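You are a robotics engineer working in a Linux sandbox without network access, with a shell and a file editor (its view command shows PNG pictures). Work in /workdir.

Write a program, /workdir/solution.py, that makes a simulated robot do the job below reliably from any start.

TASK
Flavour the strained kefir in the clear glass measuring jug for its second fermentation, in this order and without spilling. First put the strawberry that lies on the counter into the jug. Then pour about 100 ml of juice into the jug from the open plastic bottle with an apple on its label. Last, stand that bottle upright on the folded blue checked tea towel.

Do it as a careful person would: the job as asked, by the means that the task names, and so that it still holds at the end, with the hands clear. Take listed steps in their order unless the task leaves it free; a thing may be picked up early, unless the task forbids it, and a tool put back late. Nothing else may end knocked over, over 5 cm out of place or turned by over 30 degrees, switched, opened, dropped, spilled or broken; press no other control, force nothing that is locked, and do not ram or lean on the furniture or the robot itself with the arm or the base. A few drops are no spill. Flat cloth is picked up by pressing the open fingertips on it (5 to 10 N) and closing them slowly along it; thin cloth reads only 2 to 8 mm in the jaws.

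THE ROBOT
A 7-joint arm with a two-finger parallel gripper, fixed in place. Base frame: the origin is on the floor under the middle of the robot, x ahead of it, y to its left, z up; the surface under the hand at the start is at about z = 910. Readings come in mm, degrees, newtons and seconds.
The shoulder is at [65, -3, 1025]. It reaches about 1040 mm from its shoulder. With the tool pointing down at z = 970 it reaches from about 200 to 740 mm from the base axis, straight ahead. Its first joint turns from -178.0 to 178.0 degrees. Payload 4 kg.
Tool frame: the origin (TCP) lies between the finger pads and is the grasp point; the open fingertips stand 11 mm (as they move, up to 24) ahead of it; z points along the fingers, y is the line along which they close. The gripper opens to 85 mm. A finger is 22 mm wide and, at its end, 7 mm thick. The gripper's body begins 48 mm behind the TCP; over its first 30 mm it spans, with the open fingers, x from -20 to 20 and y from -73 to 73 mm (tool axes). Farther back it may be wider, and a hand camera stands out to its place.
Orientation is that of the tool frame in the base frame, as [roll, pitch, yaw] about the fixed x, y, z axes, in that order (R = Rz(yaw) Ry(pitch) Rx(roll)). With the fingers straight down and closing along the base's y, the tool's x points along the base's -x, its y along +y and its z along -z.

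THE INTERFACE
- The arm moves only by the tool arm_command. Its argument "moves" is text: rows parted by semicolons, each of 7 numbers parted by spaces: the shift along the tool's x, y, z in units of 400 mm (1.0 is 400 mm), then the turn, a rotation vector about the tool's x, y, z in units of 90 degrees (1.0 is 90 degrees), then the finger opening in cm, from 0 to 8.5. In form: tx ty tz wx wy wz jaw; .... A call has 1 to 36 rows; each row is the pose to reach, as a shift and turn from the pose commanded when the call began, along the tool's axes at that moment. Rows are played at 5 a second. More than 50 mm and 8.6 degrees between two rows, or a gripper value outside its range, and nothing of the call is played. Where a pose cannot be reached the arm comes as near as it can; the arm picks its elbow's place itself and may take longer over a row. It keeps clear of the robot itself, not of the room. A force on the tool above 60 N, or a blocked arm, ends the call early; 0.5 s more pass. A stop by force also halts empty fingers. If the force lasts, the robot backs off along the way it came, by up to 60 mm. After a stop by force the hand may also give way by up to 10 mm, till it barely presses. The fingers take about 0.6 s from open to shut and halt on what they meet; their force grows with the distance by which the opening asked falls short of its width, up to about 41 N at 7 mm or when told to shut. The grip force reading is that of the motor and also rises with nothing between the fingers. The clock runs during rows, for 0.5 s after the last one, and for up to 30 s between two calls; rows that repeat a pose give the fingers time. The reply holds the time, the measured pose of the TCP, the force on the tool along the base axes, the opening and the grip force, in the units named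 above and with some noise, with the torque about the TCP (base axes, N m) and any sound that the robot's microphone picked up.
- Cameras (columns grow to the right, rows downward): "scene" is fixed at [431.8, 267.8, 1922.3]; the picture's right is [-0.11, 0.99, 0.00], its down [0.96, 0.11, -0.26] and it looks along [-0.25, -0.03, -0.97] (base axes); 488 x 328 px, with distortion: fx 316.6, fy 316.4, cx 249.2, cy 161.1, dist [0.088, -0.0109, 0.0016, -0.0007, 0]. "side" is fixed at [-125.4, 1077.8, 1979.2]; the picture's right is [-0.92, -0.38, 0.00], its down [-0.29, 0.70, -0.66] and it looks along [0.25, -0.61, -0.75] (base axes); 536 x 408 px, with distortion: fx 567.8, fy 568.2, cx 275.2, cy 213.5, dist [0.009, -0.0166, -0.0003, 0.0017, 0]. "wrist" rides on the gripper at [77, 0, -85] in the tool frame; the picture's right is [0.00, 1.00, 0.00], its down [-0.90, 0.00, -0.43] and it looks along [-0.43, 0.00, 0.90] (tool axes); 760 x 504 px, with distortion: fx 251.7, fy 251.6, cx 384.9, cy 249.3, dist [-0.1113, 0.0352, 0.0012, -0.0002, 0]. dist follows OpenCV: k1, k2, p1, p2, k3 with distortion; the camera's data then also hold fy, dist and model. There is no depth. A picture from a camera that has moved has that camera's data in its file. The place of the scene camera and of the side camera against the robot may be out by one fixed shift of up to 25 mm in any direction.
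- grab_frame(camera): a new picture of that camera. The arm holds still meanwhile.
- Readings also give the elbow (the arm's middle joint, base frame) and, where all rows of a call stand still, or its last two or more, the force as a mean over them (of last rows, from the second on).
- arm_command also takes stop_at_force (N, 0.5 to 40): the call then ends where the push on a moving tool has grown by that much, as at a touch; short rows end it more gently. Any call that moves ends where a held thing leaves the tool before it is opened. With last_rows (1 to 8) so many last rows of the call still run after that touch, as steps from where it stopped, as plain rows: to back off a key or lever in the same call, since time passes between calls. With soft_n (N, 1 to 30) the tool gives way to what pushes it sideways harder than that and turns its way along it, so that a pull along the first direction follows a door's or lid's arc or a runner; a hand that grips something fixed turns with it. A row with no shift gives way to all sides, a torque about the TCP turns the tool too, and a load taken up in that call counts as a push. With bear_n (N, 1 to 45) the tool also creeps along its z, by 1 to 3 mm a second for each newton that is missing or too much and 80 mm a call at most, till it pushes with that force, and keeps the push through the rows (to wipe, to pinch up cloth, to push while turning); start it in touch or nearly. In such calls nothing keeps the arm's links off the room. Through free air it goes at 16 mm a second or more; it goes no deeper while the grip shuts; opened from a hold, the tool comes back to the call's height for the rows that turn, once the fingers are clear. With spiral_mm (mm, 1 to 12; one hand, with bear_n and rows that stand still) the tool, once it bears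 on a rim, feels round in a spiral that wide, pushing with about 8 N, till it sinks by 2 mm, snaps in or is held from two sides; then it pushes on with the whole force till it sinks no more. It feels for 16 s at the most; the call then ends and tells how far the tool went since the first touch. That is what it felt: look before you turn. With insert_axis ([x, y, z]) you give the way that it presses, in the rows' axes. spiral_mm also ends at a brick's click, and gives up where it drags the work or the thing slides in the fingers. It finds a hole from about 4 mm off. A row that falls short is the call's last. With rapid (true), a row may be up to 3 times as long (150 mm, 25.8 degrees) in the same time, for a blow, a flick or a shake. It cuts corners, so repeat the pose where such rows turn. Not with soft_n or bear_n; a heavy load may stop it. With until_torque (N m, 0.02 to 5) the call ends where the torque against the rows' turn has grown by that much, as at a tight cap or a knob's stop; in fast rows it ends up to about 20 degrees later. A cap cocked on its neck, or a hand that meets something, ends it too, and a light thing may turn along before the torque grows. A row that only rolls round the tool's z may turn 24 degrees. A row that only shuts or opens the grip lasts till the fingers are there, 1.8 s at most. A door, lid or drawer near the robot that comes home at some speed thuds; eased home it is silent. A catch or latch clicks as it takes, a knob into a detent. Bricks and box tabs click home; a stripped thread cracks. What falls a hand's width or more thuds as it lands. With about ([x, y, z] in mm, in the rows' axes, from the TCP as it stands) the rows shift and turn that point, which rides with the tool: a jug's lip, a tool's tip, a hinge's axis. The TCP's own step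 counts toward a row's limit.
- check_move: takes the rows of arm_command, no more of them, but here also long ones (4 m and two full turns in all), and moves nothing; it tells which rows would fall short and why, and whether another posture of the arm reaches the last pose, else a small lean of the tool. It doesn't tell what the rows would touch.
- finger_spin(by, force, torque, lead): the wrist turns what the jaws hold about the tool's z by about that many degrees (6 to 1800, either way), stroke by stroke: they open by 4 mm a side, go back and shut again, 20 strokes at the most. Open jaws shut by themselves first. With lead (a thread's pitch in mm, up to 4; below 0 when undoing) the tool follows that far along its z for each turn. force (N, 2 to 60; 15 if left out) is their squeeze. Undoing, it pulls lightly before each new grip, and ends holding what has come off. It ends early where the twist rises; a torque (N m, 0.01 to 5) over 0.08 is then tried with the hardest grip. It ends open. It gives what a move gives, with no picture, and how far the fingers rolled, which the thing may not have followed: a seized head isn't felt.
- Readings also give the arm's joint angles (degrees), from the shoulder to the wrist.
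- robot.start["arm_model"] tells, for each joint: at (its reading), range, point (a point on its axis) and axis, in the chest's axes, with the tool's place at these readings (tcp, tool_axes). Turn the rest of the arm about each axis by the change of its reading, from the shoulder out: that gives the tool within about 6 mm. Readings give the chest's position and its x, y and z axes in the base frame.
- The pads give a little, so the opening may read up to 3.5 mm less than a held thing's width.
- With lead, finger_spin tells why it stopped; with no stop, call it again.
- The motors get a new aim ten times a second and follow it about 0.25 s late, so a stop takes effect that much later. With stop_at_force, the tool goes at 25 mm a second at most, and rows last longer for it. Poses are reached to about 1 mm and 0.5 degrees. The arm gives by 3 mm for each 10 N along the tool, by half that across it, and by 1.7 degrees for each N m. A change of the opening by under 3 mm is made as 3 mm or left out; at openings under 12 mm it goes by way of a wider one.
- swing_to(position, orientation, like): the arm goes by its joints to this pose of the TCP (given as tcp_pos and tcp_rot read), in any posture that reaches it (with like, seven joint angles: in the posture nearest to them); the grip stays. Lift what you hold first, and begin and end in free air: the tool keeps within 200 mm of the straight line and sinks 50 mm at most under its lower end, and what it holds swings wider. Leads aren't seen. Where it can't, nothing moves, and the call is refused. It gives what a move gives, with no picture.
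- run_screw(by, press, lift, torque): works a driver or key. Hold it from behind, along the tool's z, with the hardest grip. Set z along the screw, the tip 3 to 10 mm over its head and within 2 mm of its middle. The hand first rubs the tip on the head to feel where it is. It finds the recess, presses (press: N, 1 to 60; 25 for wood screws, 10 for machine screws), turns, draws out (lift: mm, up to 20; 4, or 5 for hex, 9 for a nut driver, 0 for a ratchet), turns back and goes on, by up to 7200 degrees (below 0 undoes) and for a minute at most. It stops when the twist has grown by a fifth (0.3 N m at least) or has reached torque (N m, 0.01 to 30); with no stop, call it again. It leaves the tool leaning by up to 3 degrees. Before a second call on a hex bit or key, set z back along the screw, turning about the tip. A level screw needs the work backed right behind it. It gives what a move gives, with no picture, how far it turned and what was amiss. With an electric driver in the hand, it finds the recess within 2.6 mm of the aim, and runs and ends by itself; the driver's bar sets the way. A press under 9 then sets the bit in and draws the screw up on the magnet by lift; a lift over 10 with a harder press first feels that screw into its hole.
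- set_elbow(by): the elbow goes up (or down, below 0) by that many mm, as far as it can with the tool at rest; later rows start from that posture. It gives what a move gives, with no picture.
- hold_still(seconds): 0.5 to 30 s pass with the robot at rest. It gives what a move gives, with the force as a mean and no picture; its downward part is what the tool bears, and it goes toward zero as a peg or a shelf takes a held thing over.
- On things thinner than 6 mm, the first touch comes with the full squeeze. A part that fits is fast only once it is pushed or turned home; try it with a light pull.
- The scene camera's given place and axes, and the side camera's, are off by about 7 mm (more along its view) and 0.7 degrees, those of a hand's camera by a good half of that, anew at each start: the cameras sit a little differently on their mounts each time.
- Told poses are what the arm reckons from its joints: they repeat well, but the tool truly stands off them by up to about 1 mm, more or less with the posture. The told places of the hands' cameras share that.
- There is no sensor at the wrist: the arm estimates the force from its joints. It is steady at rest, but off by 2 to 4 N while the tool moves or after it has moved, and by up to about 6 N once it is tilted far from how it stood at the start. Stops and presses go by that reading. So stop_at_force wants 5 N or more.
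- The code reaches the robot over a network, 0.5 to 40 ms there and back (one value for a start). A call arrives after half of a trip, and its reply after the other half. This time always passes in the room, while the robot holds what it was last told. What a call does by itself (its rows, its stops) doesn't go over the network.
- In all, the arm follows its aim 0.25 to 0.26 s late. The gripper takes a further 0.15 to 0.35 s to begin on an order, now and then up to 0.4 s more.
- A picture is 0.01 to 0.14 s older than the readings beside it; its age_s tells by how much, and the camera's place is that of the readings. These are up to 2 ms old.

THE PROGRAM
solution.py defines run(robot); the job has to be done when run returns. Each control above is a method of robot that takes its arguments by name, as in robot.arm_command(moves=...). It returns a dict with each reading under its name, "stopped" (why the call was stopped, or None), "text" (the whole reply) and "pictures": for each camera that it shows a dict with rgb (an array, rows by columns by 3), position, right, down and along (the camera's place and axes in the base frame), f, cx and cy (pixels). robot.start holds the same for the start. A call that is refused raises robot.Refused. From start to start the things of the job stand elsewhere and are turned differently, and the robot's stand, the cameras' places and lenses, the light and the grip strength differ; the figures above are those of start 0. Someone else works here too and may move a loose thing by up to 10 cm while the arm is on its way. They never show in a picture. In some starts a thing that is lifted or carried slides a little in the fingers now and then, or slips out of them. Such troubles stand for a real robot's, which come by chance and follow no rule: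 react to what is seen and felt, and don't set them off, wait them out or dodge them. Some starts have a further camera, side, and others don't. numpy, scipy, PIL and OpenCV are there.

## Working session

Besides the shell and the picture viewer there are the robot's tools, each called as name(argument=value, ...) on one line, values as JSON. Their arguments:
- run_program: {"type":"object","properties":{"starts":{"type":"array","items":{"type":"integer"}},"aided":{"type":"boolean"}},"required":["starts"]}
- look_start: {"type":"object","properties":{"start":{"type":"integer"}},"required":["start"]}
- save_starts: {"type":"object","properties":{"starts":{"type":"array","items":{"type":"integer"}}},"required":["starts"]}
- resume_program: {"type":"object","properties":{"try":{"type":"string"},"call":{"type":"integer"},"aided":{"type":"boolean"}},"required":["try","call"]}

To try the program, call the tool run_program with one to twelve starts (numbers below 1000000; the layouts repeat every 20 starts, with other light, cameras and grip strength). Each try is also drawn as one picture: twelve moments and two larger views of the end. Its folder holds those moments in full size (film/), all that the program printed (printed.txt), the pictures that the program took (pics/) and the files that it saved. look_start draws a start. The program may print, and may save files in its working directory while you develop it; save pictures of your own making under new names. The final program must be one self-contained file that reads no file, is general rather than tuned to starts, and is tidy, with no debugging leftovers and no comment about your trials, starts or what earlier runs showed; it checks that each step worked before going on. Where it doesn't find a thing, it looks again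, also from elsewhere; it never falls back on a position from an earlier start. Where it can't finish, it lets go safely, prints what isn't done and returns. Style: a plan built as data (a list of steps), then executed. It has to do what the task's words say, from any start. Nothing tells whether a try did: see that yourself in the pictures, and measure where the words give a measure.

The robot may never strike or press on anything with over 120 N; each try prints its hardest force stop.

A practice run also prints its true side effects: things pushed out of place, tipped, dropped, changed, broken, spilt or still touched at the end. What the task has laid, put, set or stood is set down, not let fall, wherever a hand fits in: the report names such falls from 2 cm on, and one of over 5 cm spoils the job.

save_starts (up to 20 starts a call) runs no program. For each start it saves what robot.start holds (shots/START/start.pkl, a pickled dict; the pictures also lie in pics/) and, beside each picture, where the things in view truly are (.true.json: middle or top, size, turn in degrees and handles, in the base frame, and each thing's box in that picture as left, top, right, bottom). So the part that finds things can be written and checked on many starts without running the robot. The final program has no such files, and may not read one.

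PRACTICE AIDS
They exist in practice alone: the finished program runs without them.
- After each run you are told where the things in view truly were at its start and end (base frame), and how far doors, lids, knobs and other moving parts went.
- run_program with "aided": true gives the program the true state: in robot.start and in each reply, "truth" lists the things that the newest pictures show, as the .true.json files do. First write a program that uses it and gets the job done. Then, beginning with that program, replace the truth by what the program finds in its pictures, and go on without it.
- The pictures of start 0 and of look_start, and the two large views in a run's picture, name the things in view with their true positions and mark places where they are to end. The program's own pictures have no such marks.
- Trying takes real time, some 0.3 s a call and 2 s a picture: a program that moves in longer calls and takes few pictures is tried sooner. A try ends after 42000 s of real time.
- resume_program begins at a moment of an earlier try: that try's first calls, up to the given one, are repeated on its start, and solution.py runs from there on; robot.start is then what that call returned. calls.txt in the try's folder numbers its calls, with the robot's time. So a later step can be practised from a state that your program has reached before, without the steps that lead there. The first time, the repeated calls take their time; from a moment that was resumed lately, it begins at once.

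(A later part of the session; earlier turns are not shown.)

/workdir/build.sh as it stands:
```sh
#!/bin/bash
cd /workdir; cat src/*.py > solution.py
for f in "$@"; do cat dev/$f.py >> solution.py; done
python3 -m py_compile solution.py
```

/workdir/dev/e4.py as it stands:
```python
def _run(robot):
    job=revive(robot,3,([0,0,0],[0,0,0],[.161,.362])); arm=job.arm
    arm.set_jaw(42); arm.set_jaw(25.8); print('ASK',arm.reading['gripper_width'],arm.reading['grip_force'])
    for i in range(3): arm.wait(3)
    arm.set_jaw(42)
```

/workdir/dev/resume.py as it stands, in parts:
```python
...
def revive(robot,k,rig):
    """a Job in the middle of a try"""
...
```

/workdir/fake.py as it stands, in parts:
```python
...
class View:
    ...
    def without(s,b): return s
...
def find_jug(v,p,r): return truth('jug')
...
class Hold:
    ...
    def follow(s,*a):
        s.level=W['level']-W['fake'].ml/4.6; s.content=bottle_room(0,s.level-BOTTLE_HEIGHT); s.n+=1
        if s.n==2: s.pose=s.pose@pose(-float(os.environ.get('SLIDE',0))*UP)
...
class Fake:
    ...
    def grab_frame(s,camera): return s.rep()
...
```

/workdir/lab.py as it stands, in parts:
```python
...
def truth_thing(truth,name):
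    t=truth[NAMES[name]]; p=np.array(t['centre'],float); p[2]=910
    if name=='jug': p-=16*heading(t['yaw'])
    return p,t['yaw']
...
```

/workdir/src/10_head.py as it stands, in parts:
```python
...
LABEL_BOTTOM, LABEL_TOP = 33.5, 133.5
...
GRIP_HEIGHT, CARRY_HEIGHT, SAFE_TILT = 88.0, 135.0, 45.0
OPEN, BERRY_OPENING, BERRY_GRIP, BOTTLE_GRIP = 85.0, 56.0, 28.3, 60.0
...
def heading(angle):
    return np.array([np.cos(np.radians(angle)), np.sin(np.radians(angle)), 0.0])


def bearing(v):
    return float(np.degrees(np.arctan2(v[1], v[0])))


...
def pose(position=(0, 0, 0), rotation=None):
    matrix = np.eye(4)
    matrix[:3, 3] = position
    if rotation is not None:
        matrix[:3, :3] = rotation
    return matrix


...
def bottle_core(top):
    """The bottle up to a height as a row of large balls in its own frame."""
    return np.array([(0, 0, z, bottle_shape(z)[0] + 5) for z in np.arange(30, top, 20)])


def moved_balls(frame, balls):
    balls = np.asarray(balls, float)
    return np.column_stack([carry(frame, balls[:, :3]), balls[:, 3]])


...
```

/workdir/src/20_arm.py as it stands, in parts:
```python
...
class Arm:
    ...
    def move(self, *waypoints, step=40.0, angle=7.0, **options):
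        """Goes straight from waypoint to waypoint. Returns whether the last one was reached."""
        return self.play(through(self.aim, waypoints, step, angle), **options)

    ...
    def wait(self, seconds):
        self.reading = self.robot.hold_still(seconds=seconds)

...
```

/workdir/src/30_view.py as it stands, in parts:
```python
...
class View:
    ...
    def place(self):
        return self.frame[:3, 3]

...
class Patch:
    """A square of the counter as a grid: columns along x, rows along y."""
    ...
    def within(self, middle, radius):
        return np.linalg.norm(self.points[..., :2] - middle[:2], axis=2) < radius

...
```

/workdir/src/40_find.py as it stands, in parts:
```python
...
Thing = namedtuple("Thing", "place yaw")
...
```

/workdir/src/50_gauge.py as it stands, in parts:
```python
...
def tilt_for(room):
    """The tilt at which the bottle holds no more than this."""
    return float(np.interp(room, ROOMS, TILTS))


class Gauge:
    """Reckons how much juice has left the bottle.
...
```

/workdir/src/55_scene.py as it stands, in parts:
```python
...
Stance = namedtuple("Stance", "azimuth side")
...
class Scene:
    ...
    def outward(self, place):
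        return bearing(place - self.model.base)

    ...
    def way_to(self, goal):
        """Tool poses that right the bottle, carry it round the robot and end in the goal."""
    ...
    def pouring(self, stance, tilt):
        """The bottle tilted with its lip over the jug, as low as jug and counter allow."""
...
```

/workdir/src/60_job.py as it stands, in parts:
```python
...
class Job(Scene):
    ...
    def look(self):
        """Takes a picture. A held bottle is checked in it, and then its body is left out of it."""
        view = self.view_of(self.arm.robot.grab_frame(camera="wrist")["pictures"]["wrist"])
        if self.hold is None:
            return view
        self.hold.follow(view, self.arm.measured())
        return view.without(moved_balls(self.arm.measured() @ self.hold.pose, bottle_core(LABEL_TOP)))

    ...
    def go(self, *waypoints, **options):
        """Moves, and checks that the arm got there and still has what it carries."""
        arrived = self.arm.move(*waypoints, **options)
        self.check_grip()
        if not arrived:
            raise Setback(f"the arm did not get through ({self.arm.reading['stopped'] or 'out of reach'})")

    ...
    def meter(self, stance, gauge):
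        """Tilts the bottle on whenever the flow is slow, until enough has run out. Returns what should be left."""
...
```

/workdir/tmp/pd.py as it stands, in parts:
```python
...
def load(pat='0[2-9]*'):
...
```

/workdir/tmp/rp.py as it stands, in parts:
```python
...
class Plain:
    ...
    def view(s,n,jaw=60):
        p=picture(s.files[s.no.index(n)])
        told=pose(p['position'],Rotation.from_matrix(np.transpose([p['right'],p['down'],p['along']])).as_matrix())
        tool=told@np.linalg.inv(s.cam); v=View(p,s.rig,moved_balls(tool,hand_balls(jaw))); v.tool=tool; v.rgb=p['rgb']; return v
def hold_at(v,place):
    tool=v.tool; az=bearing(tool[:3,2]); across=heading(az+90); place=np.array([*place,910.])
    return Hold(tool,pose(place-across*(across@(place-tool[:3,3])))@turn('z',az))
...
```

View /workdir/tmp/a.png

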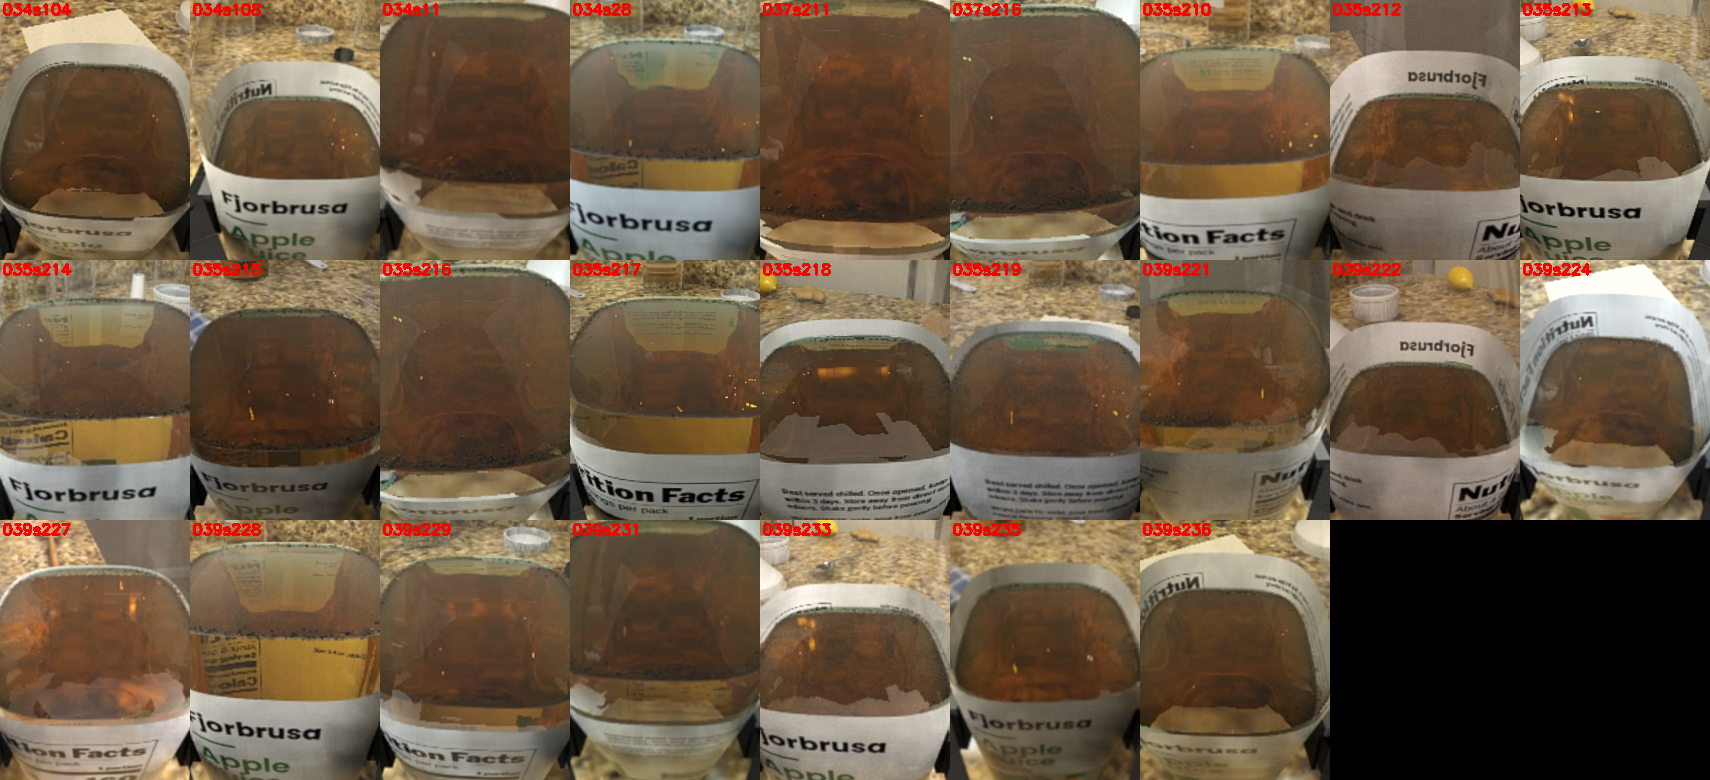

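```bash
cd /workdir; ls -t tmp/*.py | head -30 | tr '\n' ' '; echo; for f in pd pe pf pv pz; do echo "--- $f"; cat tmp/$f.py; done | cut -c1-220 | head -150
```

```text
tmp/w2.py tmp/dl.py tmp/ds.py tmp/w1.py tmp/rv.py tmp/ru.py tmp/hold_old.py tmp/rt.py tmp/rs.py tmp/r2.py tmp/r1.py tmp/rq.py tmp/rp.py tmp/pf.py tmp/pz.py tmp/pe.py tmp/pd.py tmp/pv.py tmp/mv.py tmp/h10.py tmp/j3.py tmp/j2.py tmp/d1.py tmp/h9.py tmp/h8.py tmp/h7.py tmp/h6.py tmp/h5.py tmp/t13.py tmp/p1.py 
--- pd
import sys,re,glob,json,numpy as np
def load(pat='0[2-9]*'):
    out=[]
    for d in sorted(glob.glob('/workdir/runs/'+pat)):
        try: t=open(d+'/printed.txt').read()
        except: continue
        if 'GAUGE' not in t or '  g t ' not in t: continue
        a,b=t.split('GAUGE',1); g=re.match(r' ([\d.]+) first (\d+) tilt ([\d.]+)',b).groups()
        L=lambda s:[int(x) for x in re.findall(r'HOLD \[.*?\] level [\d.]+ (\d+)',s)]
        lines=a.split('\n'); rows=[]; start=None
        for i,l in enumerate(lines):
            m=re.match(r'\d+ (\w+) (\S+) t ([\d.]+) (\[.*?\]) F (\[.*?\])',l)
            if not m: continue
            if 'meter' in m[2]:
                if m[1].startswith('hold'):
                    gm=re.match(r'\s+g t ([\d.]+) tilt ([\d.]+) vol ([\d.-]+)',lines[i+1])
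                    if gm: rows.append(('w',float(m[3]),json.loads(m[5]),float(gm[2]),float(gm[3])))
                else: rows.append(('m',float(m[3]),json.loads(m[5]),None,None))
            elif not rows: start=float(m[3])
        be,af=L(a),L(b.split('GAUGE')[0])
        out.append(dict(name=d.split('/')[-1],start=start,rows=rows,gauge=float(g[0]),first=int(g[1]),before=be[-1] if be else None,after=sorted(af)[len(af)//2] if af else None,befs=be,afs=af))
    return out
if __name__=='__main__':
    for r in load(*sys.argv[1:]):
        s=''; prev=None
        for k,t,F,tilt,vol in r['rows']:
            if k=='m': prev=None; continue
            if prev is None: s+=' |%.1f:'%tilt
            else: s+=' %d%s'%(round((F[2]-prev[2])*98),'*' if np.hypot(F[0]-prev[0],F[1]-prev[1])>0.09 else '')
            prev=F
        print(r['name'][:3],r['name'][9:].rjust(3),'G %3.0f first %d'%(r['gauge'],r['first']),'L',r['before'],r['after'],r['before'] and r['after'] and r['before']-r['after'],s)
--- pe
import sys; sys.path.insert(0,'/workdir/tmp'); sys.path.insert(0,'/workdir')
import numpy as np, functools
src=''.join(open('/workdir/src/'+f).read() for f in ('10_head.py','50_gauge.py'))
exec(src)
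_br=bottle_room
@functools.lru_cache(None)
def bottle_room(t,h=0.): return _br(t,h)
from pd import load
runs=load('0[1-9]*')
def replay(r,G,**k):
    rows=r['rows']; c,d=(r['before'],30) if r['before'] and r['name'] not in('031_start102','027_start13') else (640,50)
    tilts=[x[3] for x in rows if x[0]=='w']
    g=G(c,d,tilts[0],r['start'],**k)
    for i,(kind,t,F,tilt,vol) in enumerate(rows):
        if kind=='m': g.moved(t,rows[i+1][3])
        else: g.weigh(t,np.array(F))
    return g.volume(0.8)
class Blur(Gauge):
    def __init__(s,c,d,t,clock,sigma=8,weir=WEIR,scale=4,power=2.5):
        super().__init__(c,d,t,clock); s.gone=0; s.sigma=sigma; s.weir=weir; s.grid=s.first.copy(); s.scale=scale; s.power=power
    def outflow(self, seconds):
        room = bottle_room(self.tilt)
        excess, area = np.maximum(self.left - room, 0), (bottle_room(self.tilt, 4) - room) / 4
        return excess - excess / (1 + self.weir / area ** 2 * excess * seconds)
    def weigh(self, clock, force):
        self.advance(clock - 0.25)
        earlier = self.tares if apart(force, self.force) < 0.09 else []
        tare = force[2] * ML_PER_NEWTON + self.left
        if earlier:
            self.misfit += self.power * np.log1p(((tare - np.mean(earlier, axis=0)) / self.scale) ** 2)
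        self.force, self.tares = force, [*earlier, tare]
    def moved(s,clock,tilt):
        super().moved(clock,tilt)
        s.gone=s.volume(0)
        w=np.exp(s.misfit.min()-s.misfit)
        K=(1+((s.grid[:,None]-s.left)/s.sigma)**2/4)**-2.5
        s.misfit=-np.log(K@w); s.first=s.grid.copy(); s.left=s.grid.copy()
    def volume(s,later): return s.gone+super().volume(later)
if __name__=='__main__':
    ok=[r for r in runs if r['before'] and r['after'] and r['name'] not in('031_start102','027_start13')]
    L=np.array([r['before']-r['after'] for r in ok])
    V={'old':[replay(r,Gauge) for r in ok]}
    for sg in (4,8,14,25): V['blur%d'%sg]=[replay(r,Blur,sigma=sg) for r in ok]
    for w in (0.6,0.9):
        for sg in (8,14): V['w%.1f b%d'%(w,sg)]=[replay(r,Blur,sigma=sg,weir=w) for r in ok]
    for k,v in V.items():
        e=np.array(v)-L; print(k.ljust(10),'mean %.1f sd %.1f max %.0f min %.0f'%(e.mean(),e.std(),e.max(),e.min()),'corr %.2f'%np.corrcoef(v,L)[0,1])
    for i,r in enumerate(ok): print(r['name'].ljust(13),r['before'],L[i],*['%4.0f'%v[i] for v in V.values()])
--- pf
import sys; sys.path.insert(0,'/workdir/tmp')
import pe; from pe import *
for r in runs: print(r['name'][:3],r['name'][9:],round(replay(r,Gauge)),end='; ')
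--- pv
import sys,re,glob
for d in sorted(sum((glob.glob('/workdir/runs/'+a) for a in sys.argv[1:]),[])):
    t=open(d+'/printed.txt').read()
    if 'GAUGE' not in t: continue
    a,b=t.split('GAUGE',1); g=re.match(r' ([\d.]+) first (\d+) tilt ([\d.]+).*side=(-?1)',b).groups()
    L=lambda s:[int(x) for x in re.findall(r'HOLD \[.*?\] level [\d.]+ (\d+)',s)]
    H=re.findall(r'HOLD \[(.*?),.*?, (.*?)\]',a)[-1]
    be,af=L(a),L(b)
    af=[x for i,x in enumerate(af)]
    print(d.split('/')[-1].ljust(13),'gauge',g[0].rjust(5),'first',g[1],'tilt',g[2],'side',g[3].rjust(2),'hold',H[1].rjust(5),'before',be[-1:] ,'after',af[:4],'diff',be and af and be[-1]-sorted(af)[len(af)//2],'left-afte
--- pz
import sys; sys.path.insert(0,'/workdir/tmp')
from pe import *
import json
for r in runs:
    try: log=json.load(open('/workdir/runs/%s/log.json'%r['name']))
    except: continue
    zs=[(round(e['poured']),e['truth']['strawberry']['centre'][2],e['truth']['strawberry'].get('tilt')) for e in log if 'strawberry' in e['now'] and e['truth']['strawberry']['centre'][2]>935 and e['carried']!='strawberry
    b=[z[1] for z in zs if z[0]==0]; a=[z[1] for z in zs if z[0]>0]
    if zs: print(r['name'].ljust(13),'L',r['before'] and r['after'] and r['before']-r['after'],'blur %.0f'%replay(r,Blur,sigma=5),b,a)
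```

```bash
cd /workdir; cat > tmp/w3.py <<'EOF'
import sys; sys.path.insert(0,'/workdir/tmp')
from rp import *
r=Plain('039_start227'); v=r.view(63); az=bearing(v.tool[:3,2]); pitch=-np.degrees(np.arcsin(v.tool[2,2])); print(az,pitch)
h=hold_at(v,(v.tool[:3,3]-0.6*(8-pitch)*heading(az))[:2])
for n in (63,66): v=r.view(n); h.follow(v,v.tool)
before=h.pose.copy()
v=r.view(69); B=v.tool@h.pose; h.follow(v,v.tool)
print('bottle at peek',B.round(3).tolist()); print('az',bearing(B[:3,0]),'side',np.sign(B[:3,2]@heading(bearing(B[:3,0])+90)))
w=v.without(moved_balls(v.tool@h.pose,bottle_core(LABEL_TOP)))
t={x['name']:x for x in json.load(open('/workdir/shots/7/pics/000_scene.true.json'))['things']}; jug=truth_thing(t,'jug')[0]
patch=Patch(jug,200,1.5,910); patch.wanted=patch.within(jug,130); f=find_jug([w],patch,15/6.9); print(jug,f)
print('rig',r.rig.mount[:3,3],Rotation.from_matrix(r.rig.mount[:3,:3]).as_rotvec(degrees=True).round(3).tolist(),r.rig.counter,r.rig.hue.tolist())
pickle.dump(dict(hold=h.pose.tolist(),jug=f.place.tolist(),mount=r.rig.mount.tolist(),hue=r.rig.hue.tolist(),counter=float(r.rig.counter),az=bearing(B[:3,0])),open('/workdir/tmp/s227.pkl','wb'))
EOF
python3 tmp/w3.py; grep -n "grab" runs/039_start227/calls.txt | tr '\n' ' '; head -3 runs/039_start227/calls.txt
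```

```text
-55.809451296432606 18.05591476282328
bottle at peek [[0.931, -0.077, 0.358, 313.739], [0.301, 0.718, -0.627, 538.39], [-0.209, 0.691, 0.692, 1059.32], [0.0, 0.0, 0.0, 1.0]]
az 17.904036848831144 side -1.0
[422.1 408.7 910. ] Thing(place=array([424. , 408.5, 910. ]), yaw=0.0)
rig [1.  2.4 2.4] [-0.247, 0.428, 0.164] 910.1206680000703 [0.18729394674301147, 0.3485622704029083]
5:5 10.0 s grab_frame 7:7 12.6 s grab_frame 9:9 14.9 s grab_frame 11:11 17.1 s grab_frame 14:14 26.5 s grab_frame 17:17 30.1 s grab_frame 19:19 31.8 s grab_frame 26:26 41.9 s grab_frame 28:28 43.6 s grab_frame 32:32 49.1 s grab_frame 36:36 55.2 s grab_frame 41:41 66.6 s grab_frame 43:43 69.2 s grab_frame 45:45 71.7 s grab_frame 47:47 73.6 s grab_frame 50:50 77.6 s grab_frame 53:53 80.9 s grab_frame 55:55 88.9 s grab_frame 95:95 135.9 s grab_frame 97:97 144.4 s grab_frame 99:99 149.1 s grab_frame 101:101 153.5 s grab_frame 106:106 165.1 s grab_frame 1 3.2 s swing_to
2 6.3 s swing_to
3 6.4 s check_move
```

```bash
cd /workdir; python3 - <<'EOF'
import pickle
s=pickle.load(open('tmp/s227.pkl','rb'))
open('dev/e5.py','w').write('S='+repr(s)+'''
def _run(robot):
    job=revive(robot,7,([0,0,0],[0,0,0],S['hue'])); job.rig.mount=np.array(S['mount']); job.rig.counter=S['counter']
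    arm=job.arm; arm.jaw=BOTTLE_GRIP; job.berry_in_jug=True; job.carried='bottle'; job.taken_from=job.things.pop('bottle')
    job.hold=Hold(np.eye(4),np.array(S['hold'])); job.things['jug']=Thing(np.array(S['jug']),0.)
    stance=Stance(job.outward(job.things['jug'].place)-30,-1)
    pic=arm.robot.grab_frame(camera='wrist')
    for content,doubt in ((640,50),(None,30),(None,30)):
        content=content or job.hold.content or 450
        job.poured=0.
        tilts = np.linspace(SAFE_TILT, tilt_for(content + 2 * doubt), 8)
        job.hold.level=job.hold.content=None
        job.go(*(job.pouring(stance, tilt) for tilt in tilts), step=15)
        job.meter(stance, Gauge(content, doubt, tilts[-1], arm.reading["clock"]))
        arm.move(*(job.pouring(stance, tilt) for tilt in tilts[::-1]), step=20)
        arm.move(job.way_to(arm.aim)[0], step=20, angle=4)
        arm.wait(2.0); job.look(); arm.wait(2.0); job.look()
        if content<500: break
''')
EOF
./build.sh spy resume e5; ls -d runs/039_start227
```

```text
runs/039_start227
```

resume_program(try="039_start227", call=54, aided=true)

```text
start 227: the program ran to its end; ended at 220 s after 109 calls; force stops 0; side effects: juice is still touched; picture: runs/040_start227/film.png
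truly, at the start (base frame, mm): strawberry middle [466.0, 84.0, 925.0], turned 24.0 degrees; glass measuring jug middle [431.0, 422.0, 958.0], turned 56.0 degrees; apple juice bottle middle [590.0, 1.0, 1026.0], turned -55.0 degrees; folded tea towel middle [113.0, 515.0, 918.0], turned -131.0 degrees
truly, at the end (base frame, mm): strawberry middle [429.0, 438.0, 984.0], turned 91.0 degrees; glass measuring jug middle [431.0, 422.0, 958.0], turned 56.0 degrees; apple juice bottle middle [377.0, 551.0, 1163.0], turned 21.0 degrees; folded tea towel middle [113.0, 515.0, 918.0], turned -131.0 degrees; small glass bowl middle [325.0, 707.0, 939.0], turned -45.0 degrees; white plastic strainer middle [531.0, 663.0, 919.0], turned -45.0 degrees; cotton string middle [684.0, 437.0, 911.0]; kitchen scale middle [191.0, 841.0, 919.0], turned -42.0 degrees; white jar lid middle [445.0, 955.0, 1073.0], turned -37.0 degrees; sugar water jar middle [445.0, 955.0, 994.0], turned -37.0 degrees
truly, parts that move: right middle cupboard door turns from 0 (shut) to 108 (open) degrees: 0 at the start, 0 to 0 on the way, 0 at the end; kitchen scale tare button slides from 0 (shut) to 2 (open) mm: -0 at the start, -0 to -0 on the way, -0 at the end; right unit drawer slides from 0 (shut) to 475 (open) mm: 0 at the start, 0 to 0 on the way, 0 at the end
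```

```bash
cd /workdir; cp final_v2.py solution.py; grep -v '^ *$' runs/040_start227/printed.txt | sed -E 's/ q \[[^]]*\]//; s/meter\/_run[a-z_\/]*//' | cut -c1-170
```

```text
1 PIC 0 _run _run_code _run_module_as_main
2 arm_c _run/_run_code/_run_module_as_main t 92.0 [374.2, 538.5, 1064.1] F [5.5, 2.3, -5.4] w 66.8 25.7
3 hold_ wait/ t 93.0 [374.5, 538.8, 1064.6] F [5.18, 2.32, -5.18] w 66.8 25.5
      g t 93.0 tilt 68.18 vol 0.3 first 636 flow 0.2 meas 68.77
4 hold_ wait/ t 94.0 [374.7, 538.8, 1063.9] F [5.29, 2.45, -5.65] w 66.8 25.8
      g t 94.0 tilt 68.18 vol 0.4 first 636 flow 0.1 meas 68.77
5 hold_ wait/ t 95.0 [374.7, 538.8, 1064.0] F [5.3, 2.49, -5.64] w 66.8 26.4
      g t 95.0 tilt 68.18 vol 0.1 first 634 flow 0.0 meas 68.77
6 hold_ wait/ t 96.1 [374.7, 538.8, 1064.0] F [5.32, 2.49, -5.66] w 66.8 25.5
      g t 96.1 tilt 68.18 vol 0.0 first 632 flow 0.0 meas 68.77
7 arm_c  t 96.8 [374.2, 539.9, 1063.8] F [3.9, 1.7, -5.5] w 66.8 25.6
8 hold_ wait/ t 97.8 [374.3, 539.9, 1063.7] F [3.66, 1.47, -5.96] w 66.8 25.7
      g t 97.8 tilt 71.96 vol 0.4 first 632 flow 0.2 meas 72.36
9 hold_ wait/ t 98.9 [374.3, 539.9, 1063.7] F [3.68, 1.47, -5.96] w 66.8 25.8
      g t 98.9 tilt 71.96 vol 0.2 first 628 flow 0.0 meas 72.36
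10 hold_ wait/ t 99.9 [374.3, 539.9, 1063.7] F [3.69, 1.46, -5.94] w 66.8 25.8
      g t 99.9 tilt 71.96 vol 0.2 first 629 flow 0.0 meas 72.36
11 arm_c  t 100.7 [374.3, 541.4, 1065.2] F [3.3, 1.5, -5.3] w 66.8 25.9
12 hold_ wait/ t 101.7 [374.3, 541.3, 1065.0] F [3.39, 1.55, -5.38] w 66.8 25.5
      g t 101.7 tilt 74.55 vol 1.6 first 629 flow 0.9 meas 75.01
13 hold_ wait/ t 102.7 [374.3, 541.3, 1065.0] F [3.38, 1.54, -5.34] w 66.8 25.6
      g t 102.7 tilt 74.55 vol 4.6 first 648 flow 1.4 meas 75.01
14 hold_ wait/ t 103.8 [374.3, 541.3, 1065.0] F [3.38, 1.52, -5.31] w 66.8 25.2
      g t 103.8 tilt 74.55 vol 10.1 first 675 flow 1.9 meas 75.01
15 arm_c  t 104.5 [374.5, 541.5, 1065.6] F [3.3, 3.1, -5.4] w 66.8 25.2
16 hold_ wait/ t 105.5 [374.2, 541.7, 1065.5] F [3.14, 3.08, -5.36] w 66.8 25.2
      g t 105.5 tilt 76.47 vol 22.2 first 675 flow 6.9 meas 76.83
17 hold_ wait/ t 106.6 [374.2, 541.7, 1065.6] F [3.13, 3.09, -5.36] w 66.8 25.3
      g t 106.6 tilt 76.47 vol 15.3 first 615 flow 1.2 meas 76.83
18 hold_ wait/ t 107.6 [374.2, 541.7, 1065.5] F [3.1, 3.08, -5.37] w 66.8 25.9
      g t 107.6 tilt 76.47 vol 12.1 first 592 flow 0.2 meas 76.83
   TRUTH strawberry [422.0, 408.0, 946.0] -> [424.0, 418.0, 945.0] 96.0 28
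19 arm_c  t 109.1 [373.6, 541.1, 1067.7] F [3.5, 1.8, -4.9] w 66.8 25.6
20 hold_ wait/ t 110.1 [373.7, 541.3, 1067.2] F [3.49, 1.87, -4.9] w 66.8 26.0
      g t 110.1 tilt 78.01 vol 16.1 first 592 flow 2.7 meas 78.41
   TRUTH strawberry [424.0, 420.0, 946.0] -> [424.0, 423.0, 947.0] 98.0 46
21 hold_ wait/ t 111.2 [373.6, 541.3, 1067.4] F [3.47, 1.82, -4.84] w 66.8 25.5
      g t 111.2 tilt 78.01 vol 23.4 first 621 flow 3.5 meas 78.44
22 hold_ wait/ t 112.2 [373.7, 541.3, 1067.4] F [3.46, 1.83, -4.78] w 66.8 24.8
      g t 112.2 tilt 78.01 vol 30.4 first 631 flow 3.5 meas 78.44
23 hold_ wait/ t 113.2 [373.7, 541.3, 1067.4] F [3.47, 1.81, -4.77] w 66.8 25.8
      g t 113.2 tilt 78.01 vol 32.6 first 629 flow 2.8 meas 78.44
24 arm_c  t 114.0 [373.7, 541.5, 1067.9] F [3.3, 2.5, -5.0] w 66.8 25.7
25 hold_ wait/ t 115.0 [373.5, 541.6, 1067.8] F [3.26, 2.5, -4.98] w 66.8 26.0
      g t 115.0 tilt 79.44 vol 47.6 first 629 flow 8.5 meas 79.77
26 hold_ wait/ t 116.0 [373.5, 541.6, 1067.9] F [3.23, 2.47, -4.92] w 66.8 25.2
      g t 116.0 tilt 79.44 vol 54.5 first 626 flow 6.2 meas 79.77
27 hold_ wait/ t 117.1 [373.5, 541.6, 1067.9] F [3.21, 2.46, -4.85] w 66.8 25.2
      g t 117.1 tilt 79.44 vol 60.6 first 625 flow 4.7 meas 79.77
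28 hold_ wait/ t 118.1 [373.5, 541.6, 1067.9] F [3.22, 2.47, -4.81] w 66.8 25.8
      g t 118.1 tilt 79.44 vol 64.5 first 623 flow 3.8 meas 79.77
29 hold_ wait/ t 119.1 [373.5, 541.6, 1067.9] F [3.25, 2.51, -4.73] w 66.8 25.6
      g t 119.1 tilt 79.44 vol 70.1 first 626 flow 3.3 meas 79.77
30 hold_ wait/ t 120.2 [373.5, 541.6, 1067.9] F [3.23, 2.49, -4.7] w 66.8 26.1
      g t 120.2 tilt 79.44 vol 74.7 first 627 flow 2.8 meas 79.77
31 arm_c  t 120.9 [373.5, 542.0, 1067.9] F [3.8, 3.6, -4.3] w 66.8 25.2
32 hold_ wait/ t 121.9 [373.6, 541.9, 1068.0] F [3.73, 3.5, -4.38] w 66.8 25.9
      g t 121.9 tilt 80.23 vol 84.3 first 627 flow 5.5 meas 80.69
33 hold_ wait/ t 123.0 [373.6, 541.9, 1068.0] F [3.71, 3.49, -4.32] w 66.8 25.9
      g t 123.0 tilt 80.23 vol 90.2 first 627 flow 4.3 meas 80.69
34 hold_ wait/ t 124.0 [373.6, 541.9, 1068.0] F [3.68, 3.49, -4.31] w 66.8 25.4
      g t 124.0 tilt 80.23 vol 93.0 first 624 flow 3.4 meas 80.69
35 hold_ wait/ t 125.0 [373.6, 541.9, 1068.0] F [3.62, 3.49, -4.29] w 66.8 25.9
      g t 125.0 tilt 80.23 vol 94.5 first 621 flow 2.6 meas 80.69
36 hold_ wait/ t 126.0 [373.6, 541.9, 1068.0] F [3.58, 3.48, -4.24] w 66.8 25.6
      g t 126.0 tilt 80.23 vol 97.5 first 621 flow 2.3 meas 80.69
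   GAUGE 99.4 first 621 tilt 80.2 Stance(azimuth=18.27967619250925, side=-1)
37 arm_c _run/_run_code/_run_module_as_main t 129.2 [376.5, 535.6, 1073.0] F [3.6, 1.7, -5.9] w 66.8 25.3
38 arm_c _run/_run_code/_run_module_as_main t 132.1 [371.7, 549.4, 1153.7] F [2.4, 1.8, -5.4] w 66.5 24.5
39 hold_ wait/_run/_run_code t 134.6 [371.9, 549.2, 1153.5] F [2.06, 1.5, -5.57] w 66.8 24.3
40 PIC 1 _run _run_code _run_module_as_main
   HOLD [-101.7, 0.1, 39.5] level 112.5 505 err [-0.6, 0.2, -0.1] tilt 1 1
41 hold_ wait/_run/_run_code t 137.2 [371.9, 549.2, 1153.5] F [2.03, 1.54, -5.56] w 66.8 24.4
42 PIC 2 _run _run_code _run_module_as_main
   HOLD [-101.7, 0.1, 39.5] level 112.5 505 err [-0.6, 0.2, -0.1] tilt 1 1
43 arm_c _run/_run_code/_run_module_as_main t 141.4 [374.8, 540.4, 1067.1] F [4.8, 1.5, -5.3] w 66.8 25.9
44 hold_ wait/ t 142.5 [374.8, 540.5, 1067.4] F [5.15, 1.53, -5.43] w 66.8 25.1
      g t 142.5 tilt 77.88 vol 0.4 first 505 flow 0.3 meas 78.16
45 hold_ wait/ t 143.5 [374.8, 540.5, 1067.4] F [5.14, 1.5, -5.46] w 66.8 25.6
      g t 143.5 tilt 77.88 vol 0.0 first 501 flow 0.0 meas 78.16
46 hold_ wait/ t 144.5 [374.8, 540.5, 1067.4] F [5.11, 1.5, -5.46] w 66.8 25.6
      g t 144.5 tilt 77.88 vol 0.0 first 500 flow 0.0 meas 78.16
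47 arm_c  t 145.3 [374.1, 541.0, 1068.0] F [5.5, 1.2, -6.7] w 66.8 25.5
48 hold_ wait/ t 146.3 [374.1, 541.0, 1068.0] F [5.4, 1.19, -6.6] w 66.8 25.7
      g t 146.3 tilt 79.32 vol 0.4 first 500 flow 0.3 meas 79.77
49 hold_ wait/ t 147.3 [374.1, 541.0, 1068.0] F [5.4, 1.2, -6.6] w 66.8 25.8
      g t 147.3 tilt 79.32 vol 0.3 first 498 flow 0.1 meas 79.77
50 hold_ wait/ t 148.4 [374.1, 541.0, 1068.0] F [5.41, 1.19, -6.62] w 66.8 25.5
      g t 148.4 tilt 79.32 vol 0.2 first 494 flow 0.0 meas 79.77
51 arm_c  t 149.1 [373.4, 540.6, 1068.2] F [4.3, 0.6, -5.8] w 66.8 25.1
52 hold_ wait/ t 150.1 [373.9, 540.8, 1068.1] F [4.19, 0.88, -6.04] w 66.8 25.6
      g t 150.1 tilt 80.72 vol 2.5 first 494 flow 1.7 meas 81.03
53 hold_ wait/ t 151.2 [373.9, 540.8, 1068.1] F [4.17, 0.85, -5.98] w 66.8 25.8
      g t 151.2 tilt 80.72 vol 8.6 first 517 flow 2.8 meas 81.03
54 hold_ wait/ t 152.2 [373.9, 540.8, 1068.1] F [4.16, 0.87, -5.99] w 66.8 25.6
      g t 152.2 tilt 80.72 vol 7.5 first 507 flow 1.6 meas 81.03
55 arm_c  t 152.9 [373.9, 541.0, 1068.6] F [3.5, 2.4, -5.5] w 66.8 26.0
56 hold_ wait/ t 154.0 [374.2, 541.2, 1068.7] F [3.43, 2.3, -5.41] w 66.8 25.2
      g t 154.0 tilt 82.13 vol 19.7 first 507 flow 6.8 meas 82.74
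57 hold_ wait/ t 155.0 [374.1, 541.2, 1068.7] F [3.4, 2.31, -5.34] w 66.8 25.4
      g t 155.0 tilt 82.13 vol 27.1 first 510 flow 5.5 meas 82.74
58 hold_ wait/ t 156.0 [374.1, 541.2, 1068.7] F [3.39, 2.29, -5.25] w 66.8 25.3
      g t 156.0 tilt 82.13 vol 35.5 first 515 flow 4.9 meas 82.65
59 hold_ wait/ t 157.1 [374.2, 541.2, 1068.7] F [3.4, 2.3, -5.15] w 66.8 25.3
      g t 157.1 tilt 82.13 vol 44.3 first 520 flow 4.2 meas 82.65
60 hold_ wait/ t 158.1 [374.2, 541.2, 1068.7] F [3.41, 2.32, -5.15] w 66.8 25.8
      g t 158.1 tilt 82.13 vol 47.9 first 519 flow 3.5 meas 82.65
61 hold_ wait/ t 159.1 [374.1, 541.2, 1068.7] F [3.42, 2.34, -5.15] w 66.8 25.4
      g t 159.1 tilt 82.13 vol 48.8 first 516 flow 2.8 meas 82.74
62 arm_c  t 159.8 [374.2, 541.2, 1068.2] F [3.7, 1.8, -5.7] w 66.8 25.4
63 hold_ wait/ t 160.9 [374.3, 541.0, 1069.1] F [4.06, 1.89, -5.72] w 66.8 25.7
      g t 160.9 tilt 83.53 vol 65.0 first 516 flow 8.6 meas 83.88
64 hold_ wait/ t 161.9 [374.3, 541.0, 1069.0] F [4.07, 1.88, -5.73] w 66.8 25.3
      g t 161.9 tilt 83.53 vol 71.1 first 510 flow 6.0 meas 83.78
65 hold_ wait/ t 163.0 [374.3, 541.0, 1069.1] F [4.07, 1.87, -5.63] w 66.8 26.6
      g t 163.0 tilt 83.53 vol 77.4 first 510 flow 4.7 meas 83.78
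   TRUTH strawberry [425.0, 437.0, 968.0] -> [428.0, 437.0, 969.0] 89.0 35
66 hold_ wait/ t 164.0 [374.3, 541.0, 1069.1] F [4.09, 1.9, -5.55] w 66.8 25.6
      g t 164.0 tilt 83.53 vol 84.2 first 513 flow 4.0 meas 83.78
67 hold_ wait/ t 165.0 [374.3, 541.0, 1069.1] F [4.06, 1.89, -5.47] w 66.8 25.5
      g t 165.0 tilt 83.53 vol 90.4 first 516 flow 3.5 meas 83.78
68 hold_ wait/ t 166.1 [374.3, 541.0, 1069.1] F [4.06, 1.95, -5.48] w 66.8 25.7
      g t 166.1 tilt 83.53 vol 93.3 first 515 flow 2.9 meas 83.88
69 hold_ wait/ t 167.1 [374.3, 541.0, 1069.1] F [4.06, 1.98, -5.43] w 66.8 25.6
      g t 167.1 tilt 83.53 vol 97.0 first 516 flow 2.5 meas 83.88
   GAUGE 99.0 first 516 tilt 83.5 Stance(azimuth=18.27967619250925, side=-1)
70 arm_c _run/_run_code/_run_module_as_main t 170.0 [377.0, 534.9, 1074.6] F [2.3, 1.7, -2.5] w 66.8 25.8
71 arm_c _run/_run_code/_run_module_as_main t 172.9 [371.8, 548.3, 1154.7] F [2.9, 2.4, -5.2] w 66.8 24.2
72 hold_ wait/_run/_run_code t 175.4 [372.0, 548.5, 1154.4] F [3.12, 2.28, -4.25] w 66.8 24.5
73 PIC 3 _run _run_code _run_module_as_main
   HOLD [-101.7, 0.1, 39.5] level 92.5 413 err [-0.8, -0.1, -0.0] tilt 0 1
74 hold_ wait/_run/_run_code t 178.1 [371.9, 548.5, 1154.3] F [3.26, 2.22, -3.68] w 66.8 25.1
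75 PIC 4 _run _run_code _run_module_as_main
   HOLD [-101.7, 0.1, 39.5] level 92.5 413 err [-0.7, -0.1, 0.1] tilt 0 1
76 arm_c _run/_run_code/_run_module_as_main t 182.2 [373.8, 540.5, 1068.4] F [4.8, 1.5, -4.4] w 66.8 25.7
77 hold_ wait/ t 183.3 [373.9, 540.5, 1068.5] F [4.66, 1.59, -4.49] w 66.8 25.6
      g t 183.3 tilt 80.80 vol 0.4 first 413 flow 0.3 meas 81.03
78 hold_ wait/ t 184.3 [373.9, 540.5, 1068.4] F [4.65, 1.57, -4.5] w 66.8 25.7
      g t 184.3 tilt 80.80 vol 0.0 first 409 flow 0.0 meas 81.00
79 hold_ wait/ t 185.3 [373.9, 540.5, 1068.5] F [4.66, 1.54, -4.49] w 66.8 25.7
      g t 185.3 tilt 80.80 vol 0.0 first 409 flow 0.0 meas 81.03
80 arm_c  t 186.1 [374.3, 540.6, 1067.6] F [3.6, 2.4, -4.4] w 66.8 25.6
81 hold_ wait/ t 187.1 [374.0, 540.6, 1068.2] F [3.67, 2.55, -4.22] w 66.8 25.2
      g t 187.1 tilt 82.20 vol 0.4 first 409 flow 0.3 meas 82.61
82 hold_ wait/ t 188.2 [374.1, 540.6, 1068.0] F [3.68, 2.61, -4.2] w 66.8 25.3
      g t 188.2 tilt 82.20 vol 0.7 first 411 flow 0.2 meas 82.61
83 hold_ wait/ t 189.2 [374.1, 540.6, 1068.0] F [3.7, 2.6, -4.2] w 66.8 25.4
      g t 189.2 tilt 82.20 vol 0.7 first 409 flow 0.2 meas 82.61
84 arm_c  t 190.2 [374.1, 540.6, 1068.2] F [4.5, 2.4, -5.2] w 66.8 25.2
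85 hold_ wait/ t 191.2 [374.2, 540.6, 1068.4] F [4.3, 2.37, -5.22] w 66.8 25.2
      g t 191.2 tilt 83.61 vol 4.0 first 409 flow 2.3 meas 84.13
86 hold_ wait/ t 192.2 [374.2, 540.6, 1068.4] F [4.28, 2.36, -5.21] w 66.8 25.5
      g t 192.2 tilt 83.61 vol 3.7 first 398 flow 1.1 meas 84.13
87 hold_ wait/ t 193.2 [374.2, 540.6, 1068.4] F [4.28, 2.33, -5.19] w 66.8 25.5
      g t 193.2 tilt 83.61 vol 4.8 first 402 flow 1.0 meas 84.13
88 arm_c  t 194.0 [374.2, 540.8, 1068.6] F [5.1, 2.1, -5.0] w 66.8 25.4
89 hold_ wait/ t 195.0 [374.2, 540.9, 1068.9] F [5.1, 2.09, -4.93] w 66.8 25.3
      g t 195.0 tilt 85.02 vol 14.0 first 402 flow 5.8 meas 85.49
90 hold_ wait/ t 196.1 [374.2, 540.9, 1068.8] F [5.11, 2.1, -4.84] w 66.8 25.7
      g t 196.1 tilt 85.02 vol 23.8 first 413 flow 5.5 meas 85.49
91 hold_ wait/ t 197.1 [374.2, 540.9, 1068.8] F [5.11, 2.09, -4.79] w 66.8 25.2
      g t 197.1 tilt 85.02 vol 29.4 first 413 flow 4.4 meas 85.49
92 hold_ wait/ t 198.1 [374.2, 540.9, 1068.8] F [5.11, 2.09, -4.76] w 66.8 25.1
      g t 198.1 tilt 85.02 vol 32.6 first 411 flow 3.5 meas 85.49
93 hold_ wait/ t 199.2 [374.2, 540.9, 1068.8] F [5.16, 2.09, -4.7] w 66.8 25.2
      g t 199.2 tilt 85.02 vol 37.4 first 413 flow 3.0 meas 85.49
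94 arm_c  t 199.9 [374.2, 541.1, 1068.4] F [4.4, 2.0, -4.4] w 66.8 25.8
95 hold_ wait/ t 200.9 [374.2, 541.0, 1068.5] F [4.29, 1.96, -4.52] w 66.8 25.5
      g t 200.9 tilt 86.45 vol 53.2 first 413 flow 9.1 meas 86.88
96 hold_ wait/ t 202.0 [374.2, 541.1, 1068.5] F [4.33, 1.96, -4.43] w 66.8 25.8
      g t 202.0 tilt 86.45 vol 62.3 first 411 flow 6.6 meas 86.88
97 hold_ wait/ t 203.0 [374.2, 541.0, 1068.5] F [4.31, 1.89, -4.37] w 66.8 24.8
      g t 203.0 tilt 86.45 vol 68.2 first 410 flow 5.1 meas 86.88
98 hold_ wait/ t 204.0 [374.2, 541.1, 1068.5] F [4.3, 1.88, -4.29] w 66.8 25.1
      g t 204.0 tilt 86.45 vol 74.6 first 412 flow 4.3 meas 86.88
99 hold_ wait/ t 205.1 [374.2, 541.0, 1068.5] F [4.33, 1.88, -4.22] w 66.8 25.6
      g t 205.1 tilt 86.45 vol 80.8 first 414 flow 3.5 meas 86.88
100 hold_ wait/ t 206.1 [374.2, 541.0, 1068.5] F [4.34, 1.88, -4.17] w 66.8 25.1
      g t 206.1 tilt 86.45 vol 86.1 first 416 flow 3.0 meas 86.88
101 hold_ wait/ t 207.1 [374.2, 541.1, 1068.6] F [4.33, 1.91, -4.13] w 66.8 25.1
      g t 207.1 tilt 86.45 vol 91.0 first 419 flow 2.6 meas 86.88
102 hold_ wait/ t 208.2 [374.2, 541.0, 1068.6] F [4.31, 1.93, -4.07] w 66.8 24.6
      g t 208.2 tilt 86.45 vol 95.8 first 421 flow 2.3 meas 86.88
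103 hold_ wait/ t 209.2 [374.2, 541.1, 1068.6] F [4.32, 1.94, -4.04] w 66.8 25.4
      g t 209.2 tilt 86.45 vol 100.3 first 423 flow 2.0 meas 86.88
   GAUGE 102.0 first 423 tilt 86.4 Stance(azimuth=18.27967619250925, side=-1)
104 arm_c _run/_run_code/_run_module_as_main t 211.6 [375.7, 535.7, 1074.4] F [4.9, 1.5, -2.2] w 66.8 24.9
105 arm_c _run/_run_code/_run_module_as_main t 214.6 [371.1, 548.5, 1154.8] F [3.0, 3.2, -3.0] w 66.8 24.6
106 hold_ wait/_run/_run_code t 217.2 [371.4, 548.7, 1155.2] F [3.37, 2.99, -2.71] w 66.8 24.6
107 PIC 5 _run _run_code _run_module_as_main
   HOLD [-101.0, 0.1, 39.3] level 72.2 319 err [-0.0, 0.5, -0.6] tilt 0 1
108 hold_ wait/_run/_run_code t 219.8 [371.4, 548.7, 1155.2] F [3.51, 2.96, -2.63] w 66.8 24.7
109 PIC 6 _run _run_code _run_module_as_main
   HOLD [-101.2, 0.1, 39.3] level 72.2 319 err [-0.0, 0.5, -0.3] tilt 0 1
CPU 6.091982568000001
```

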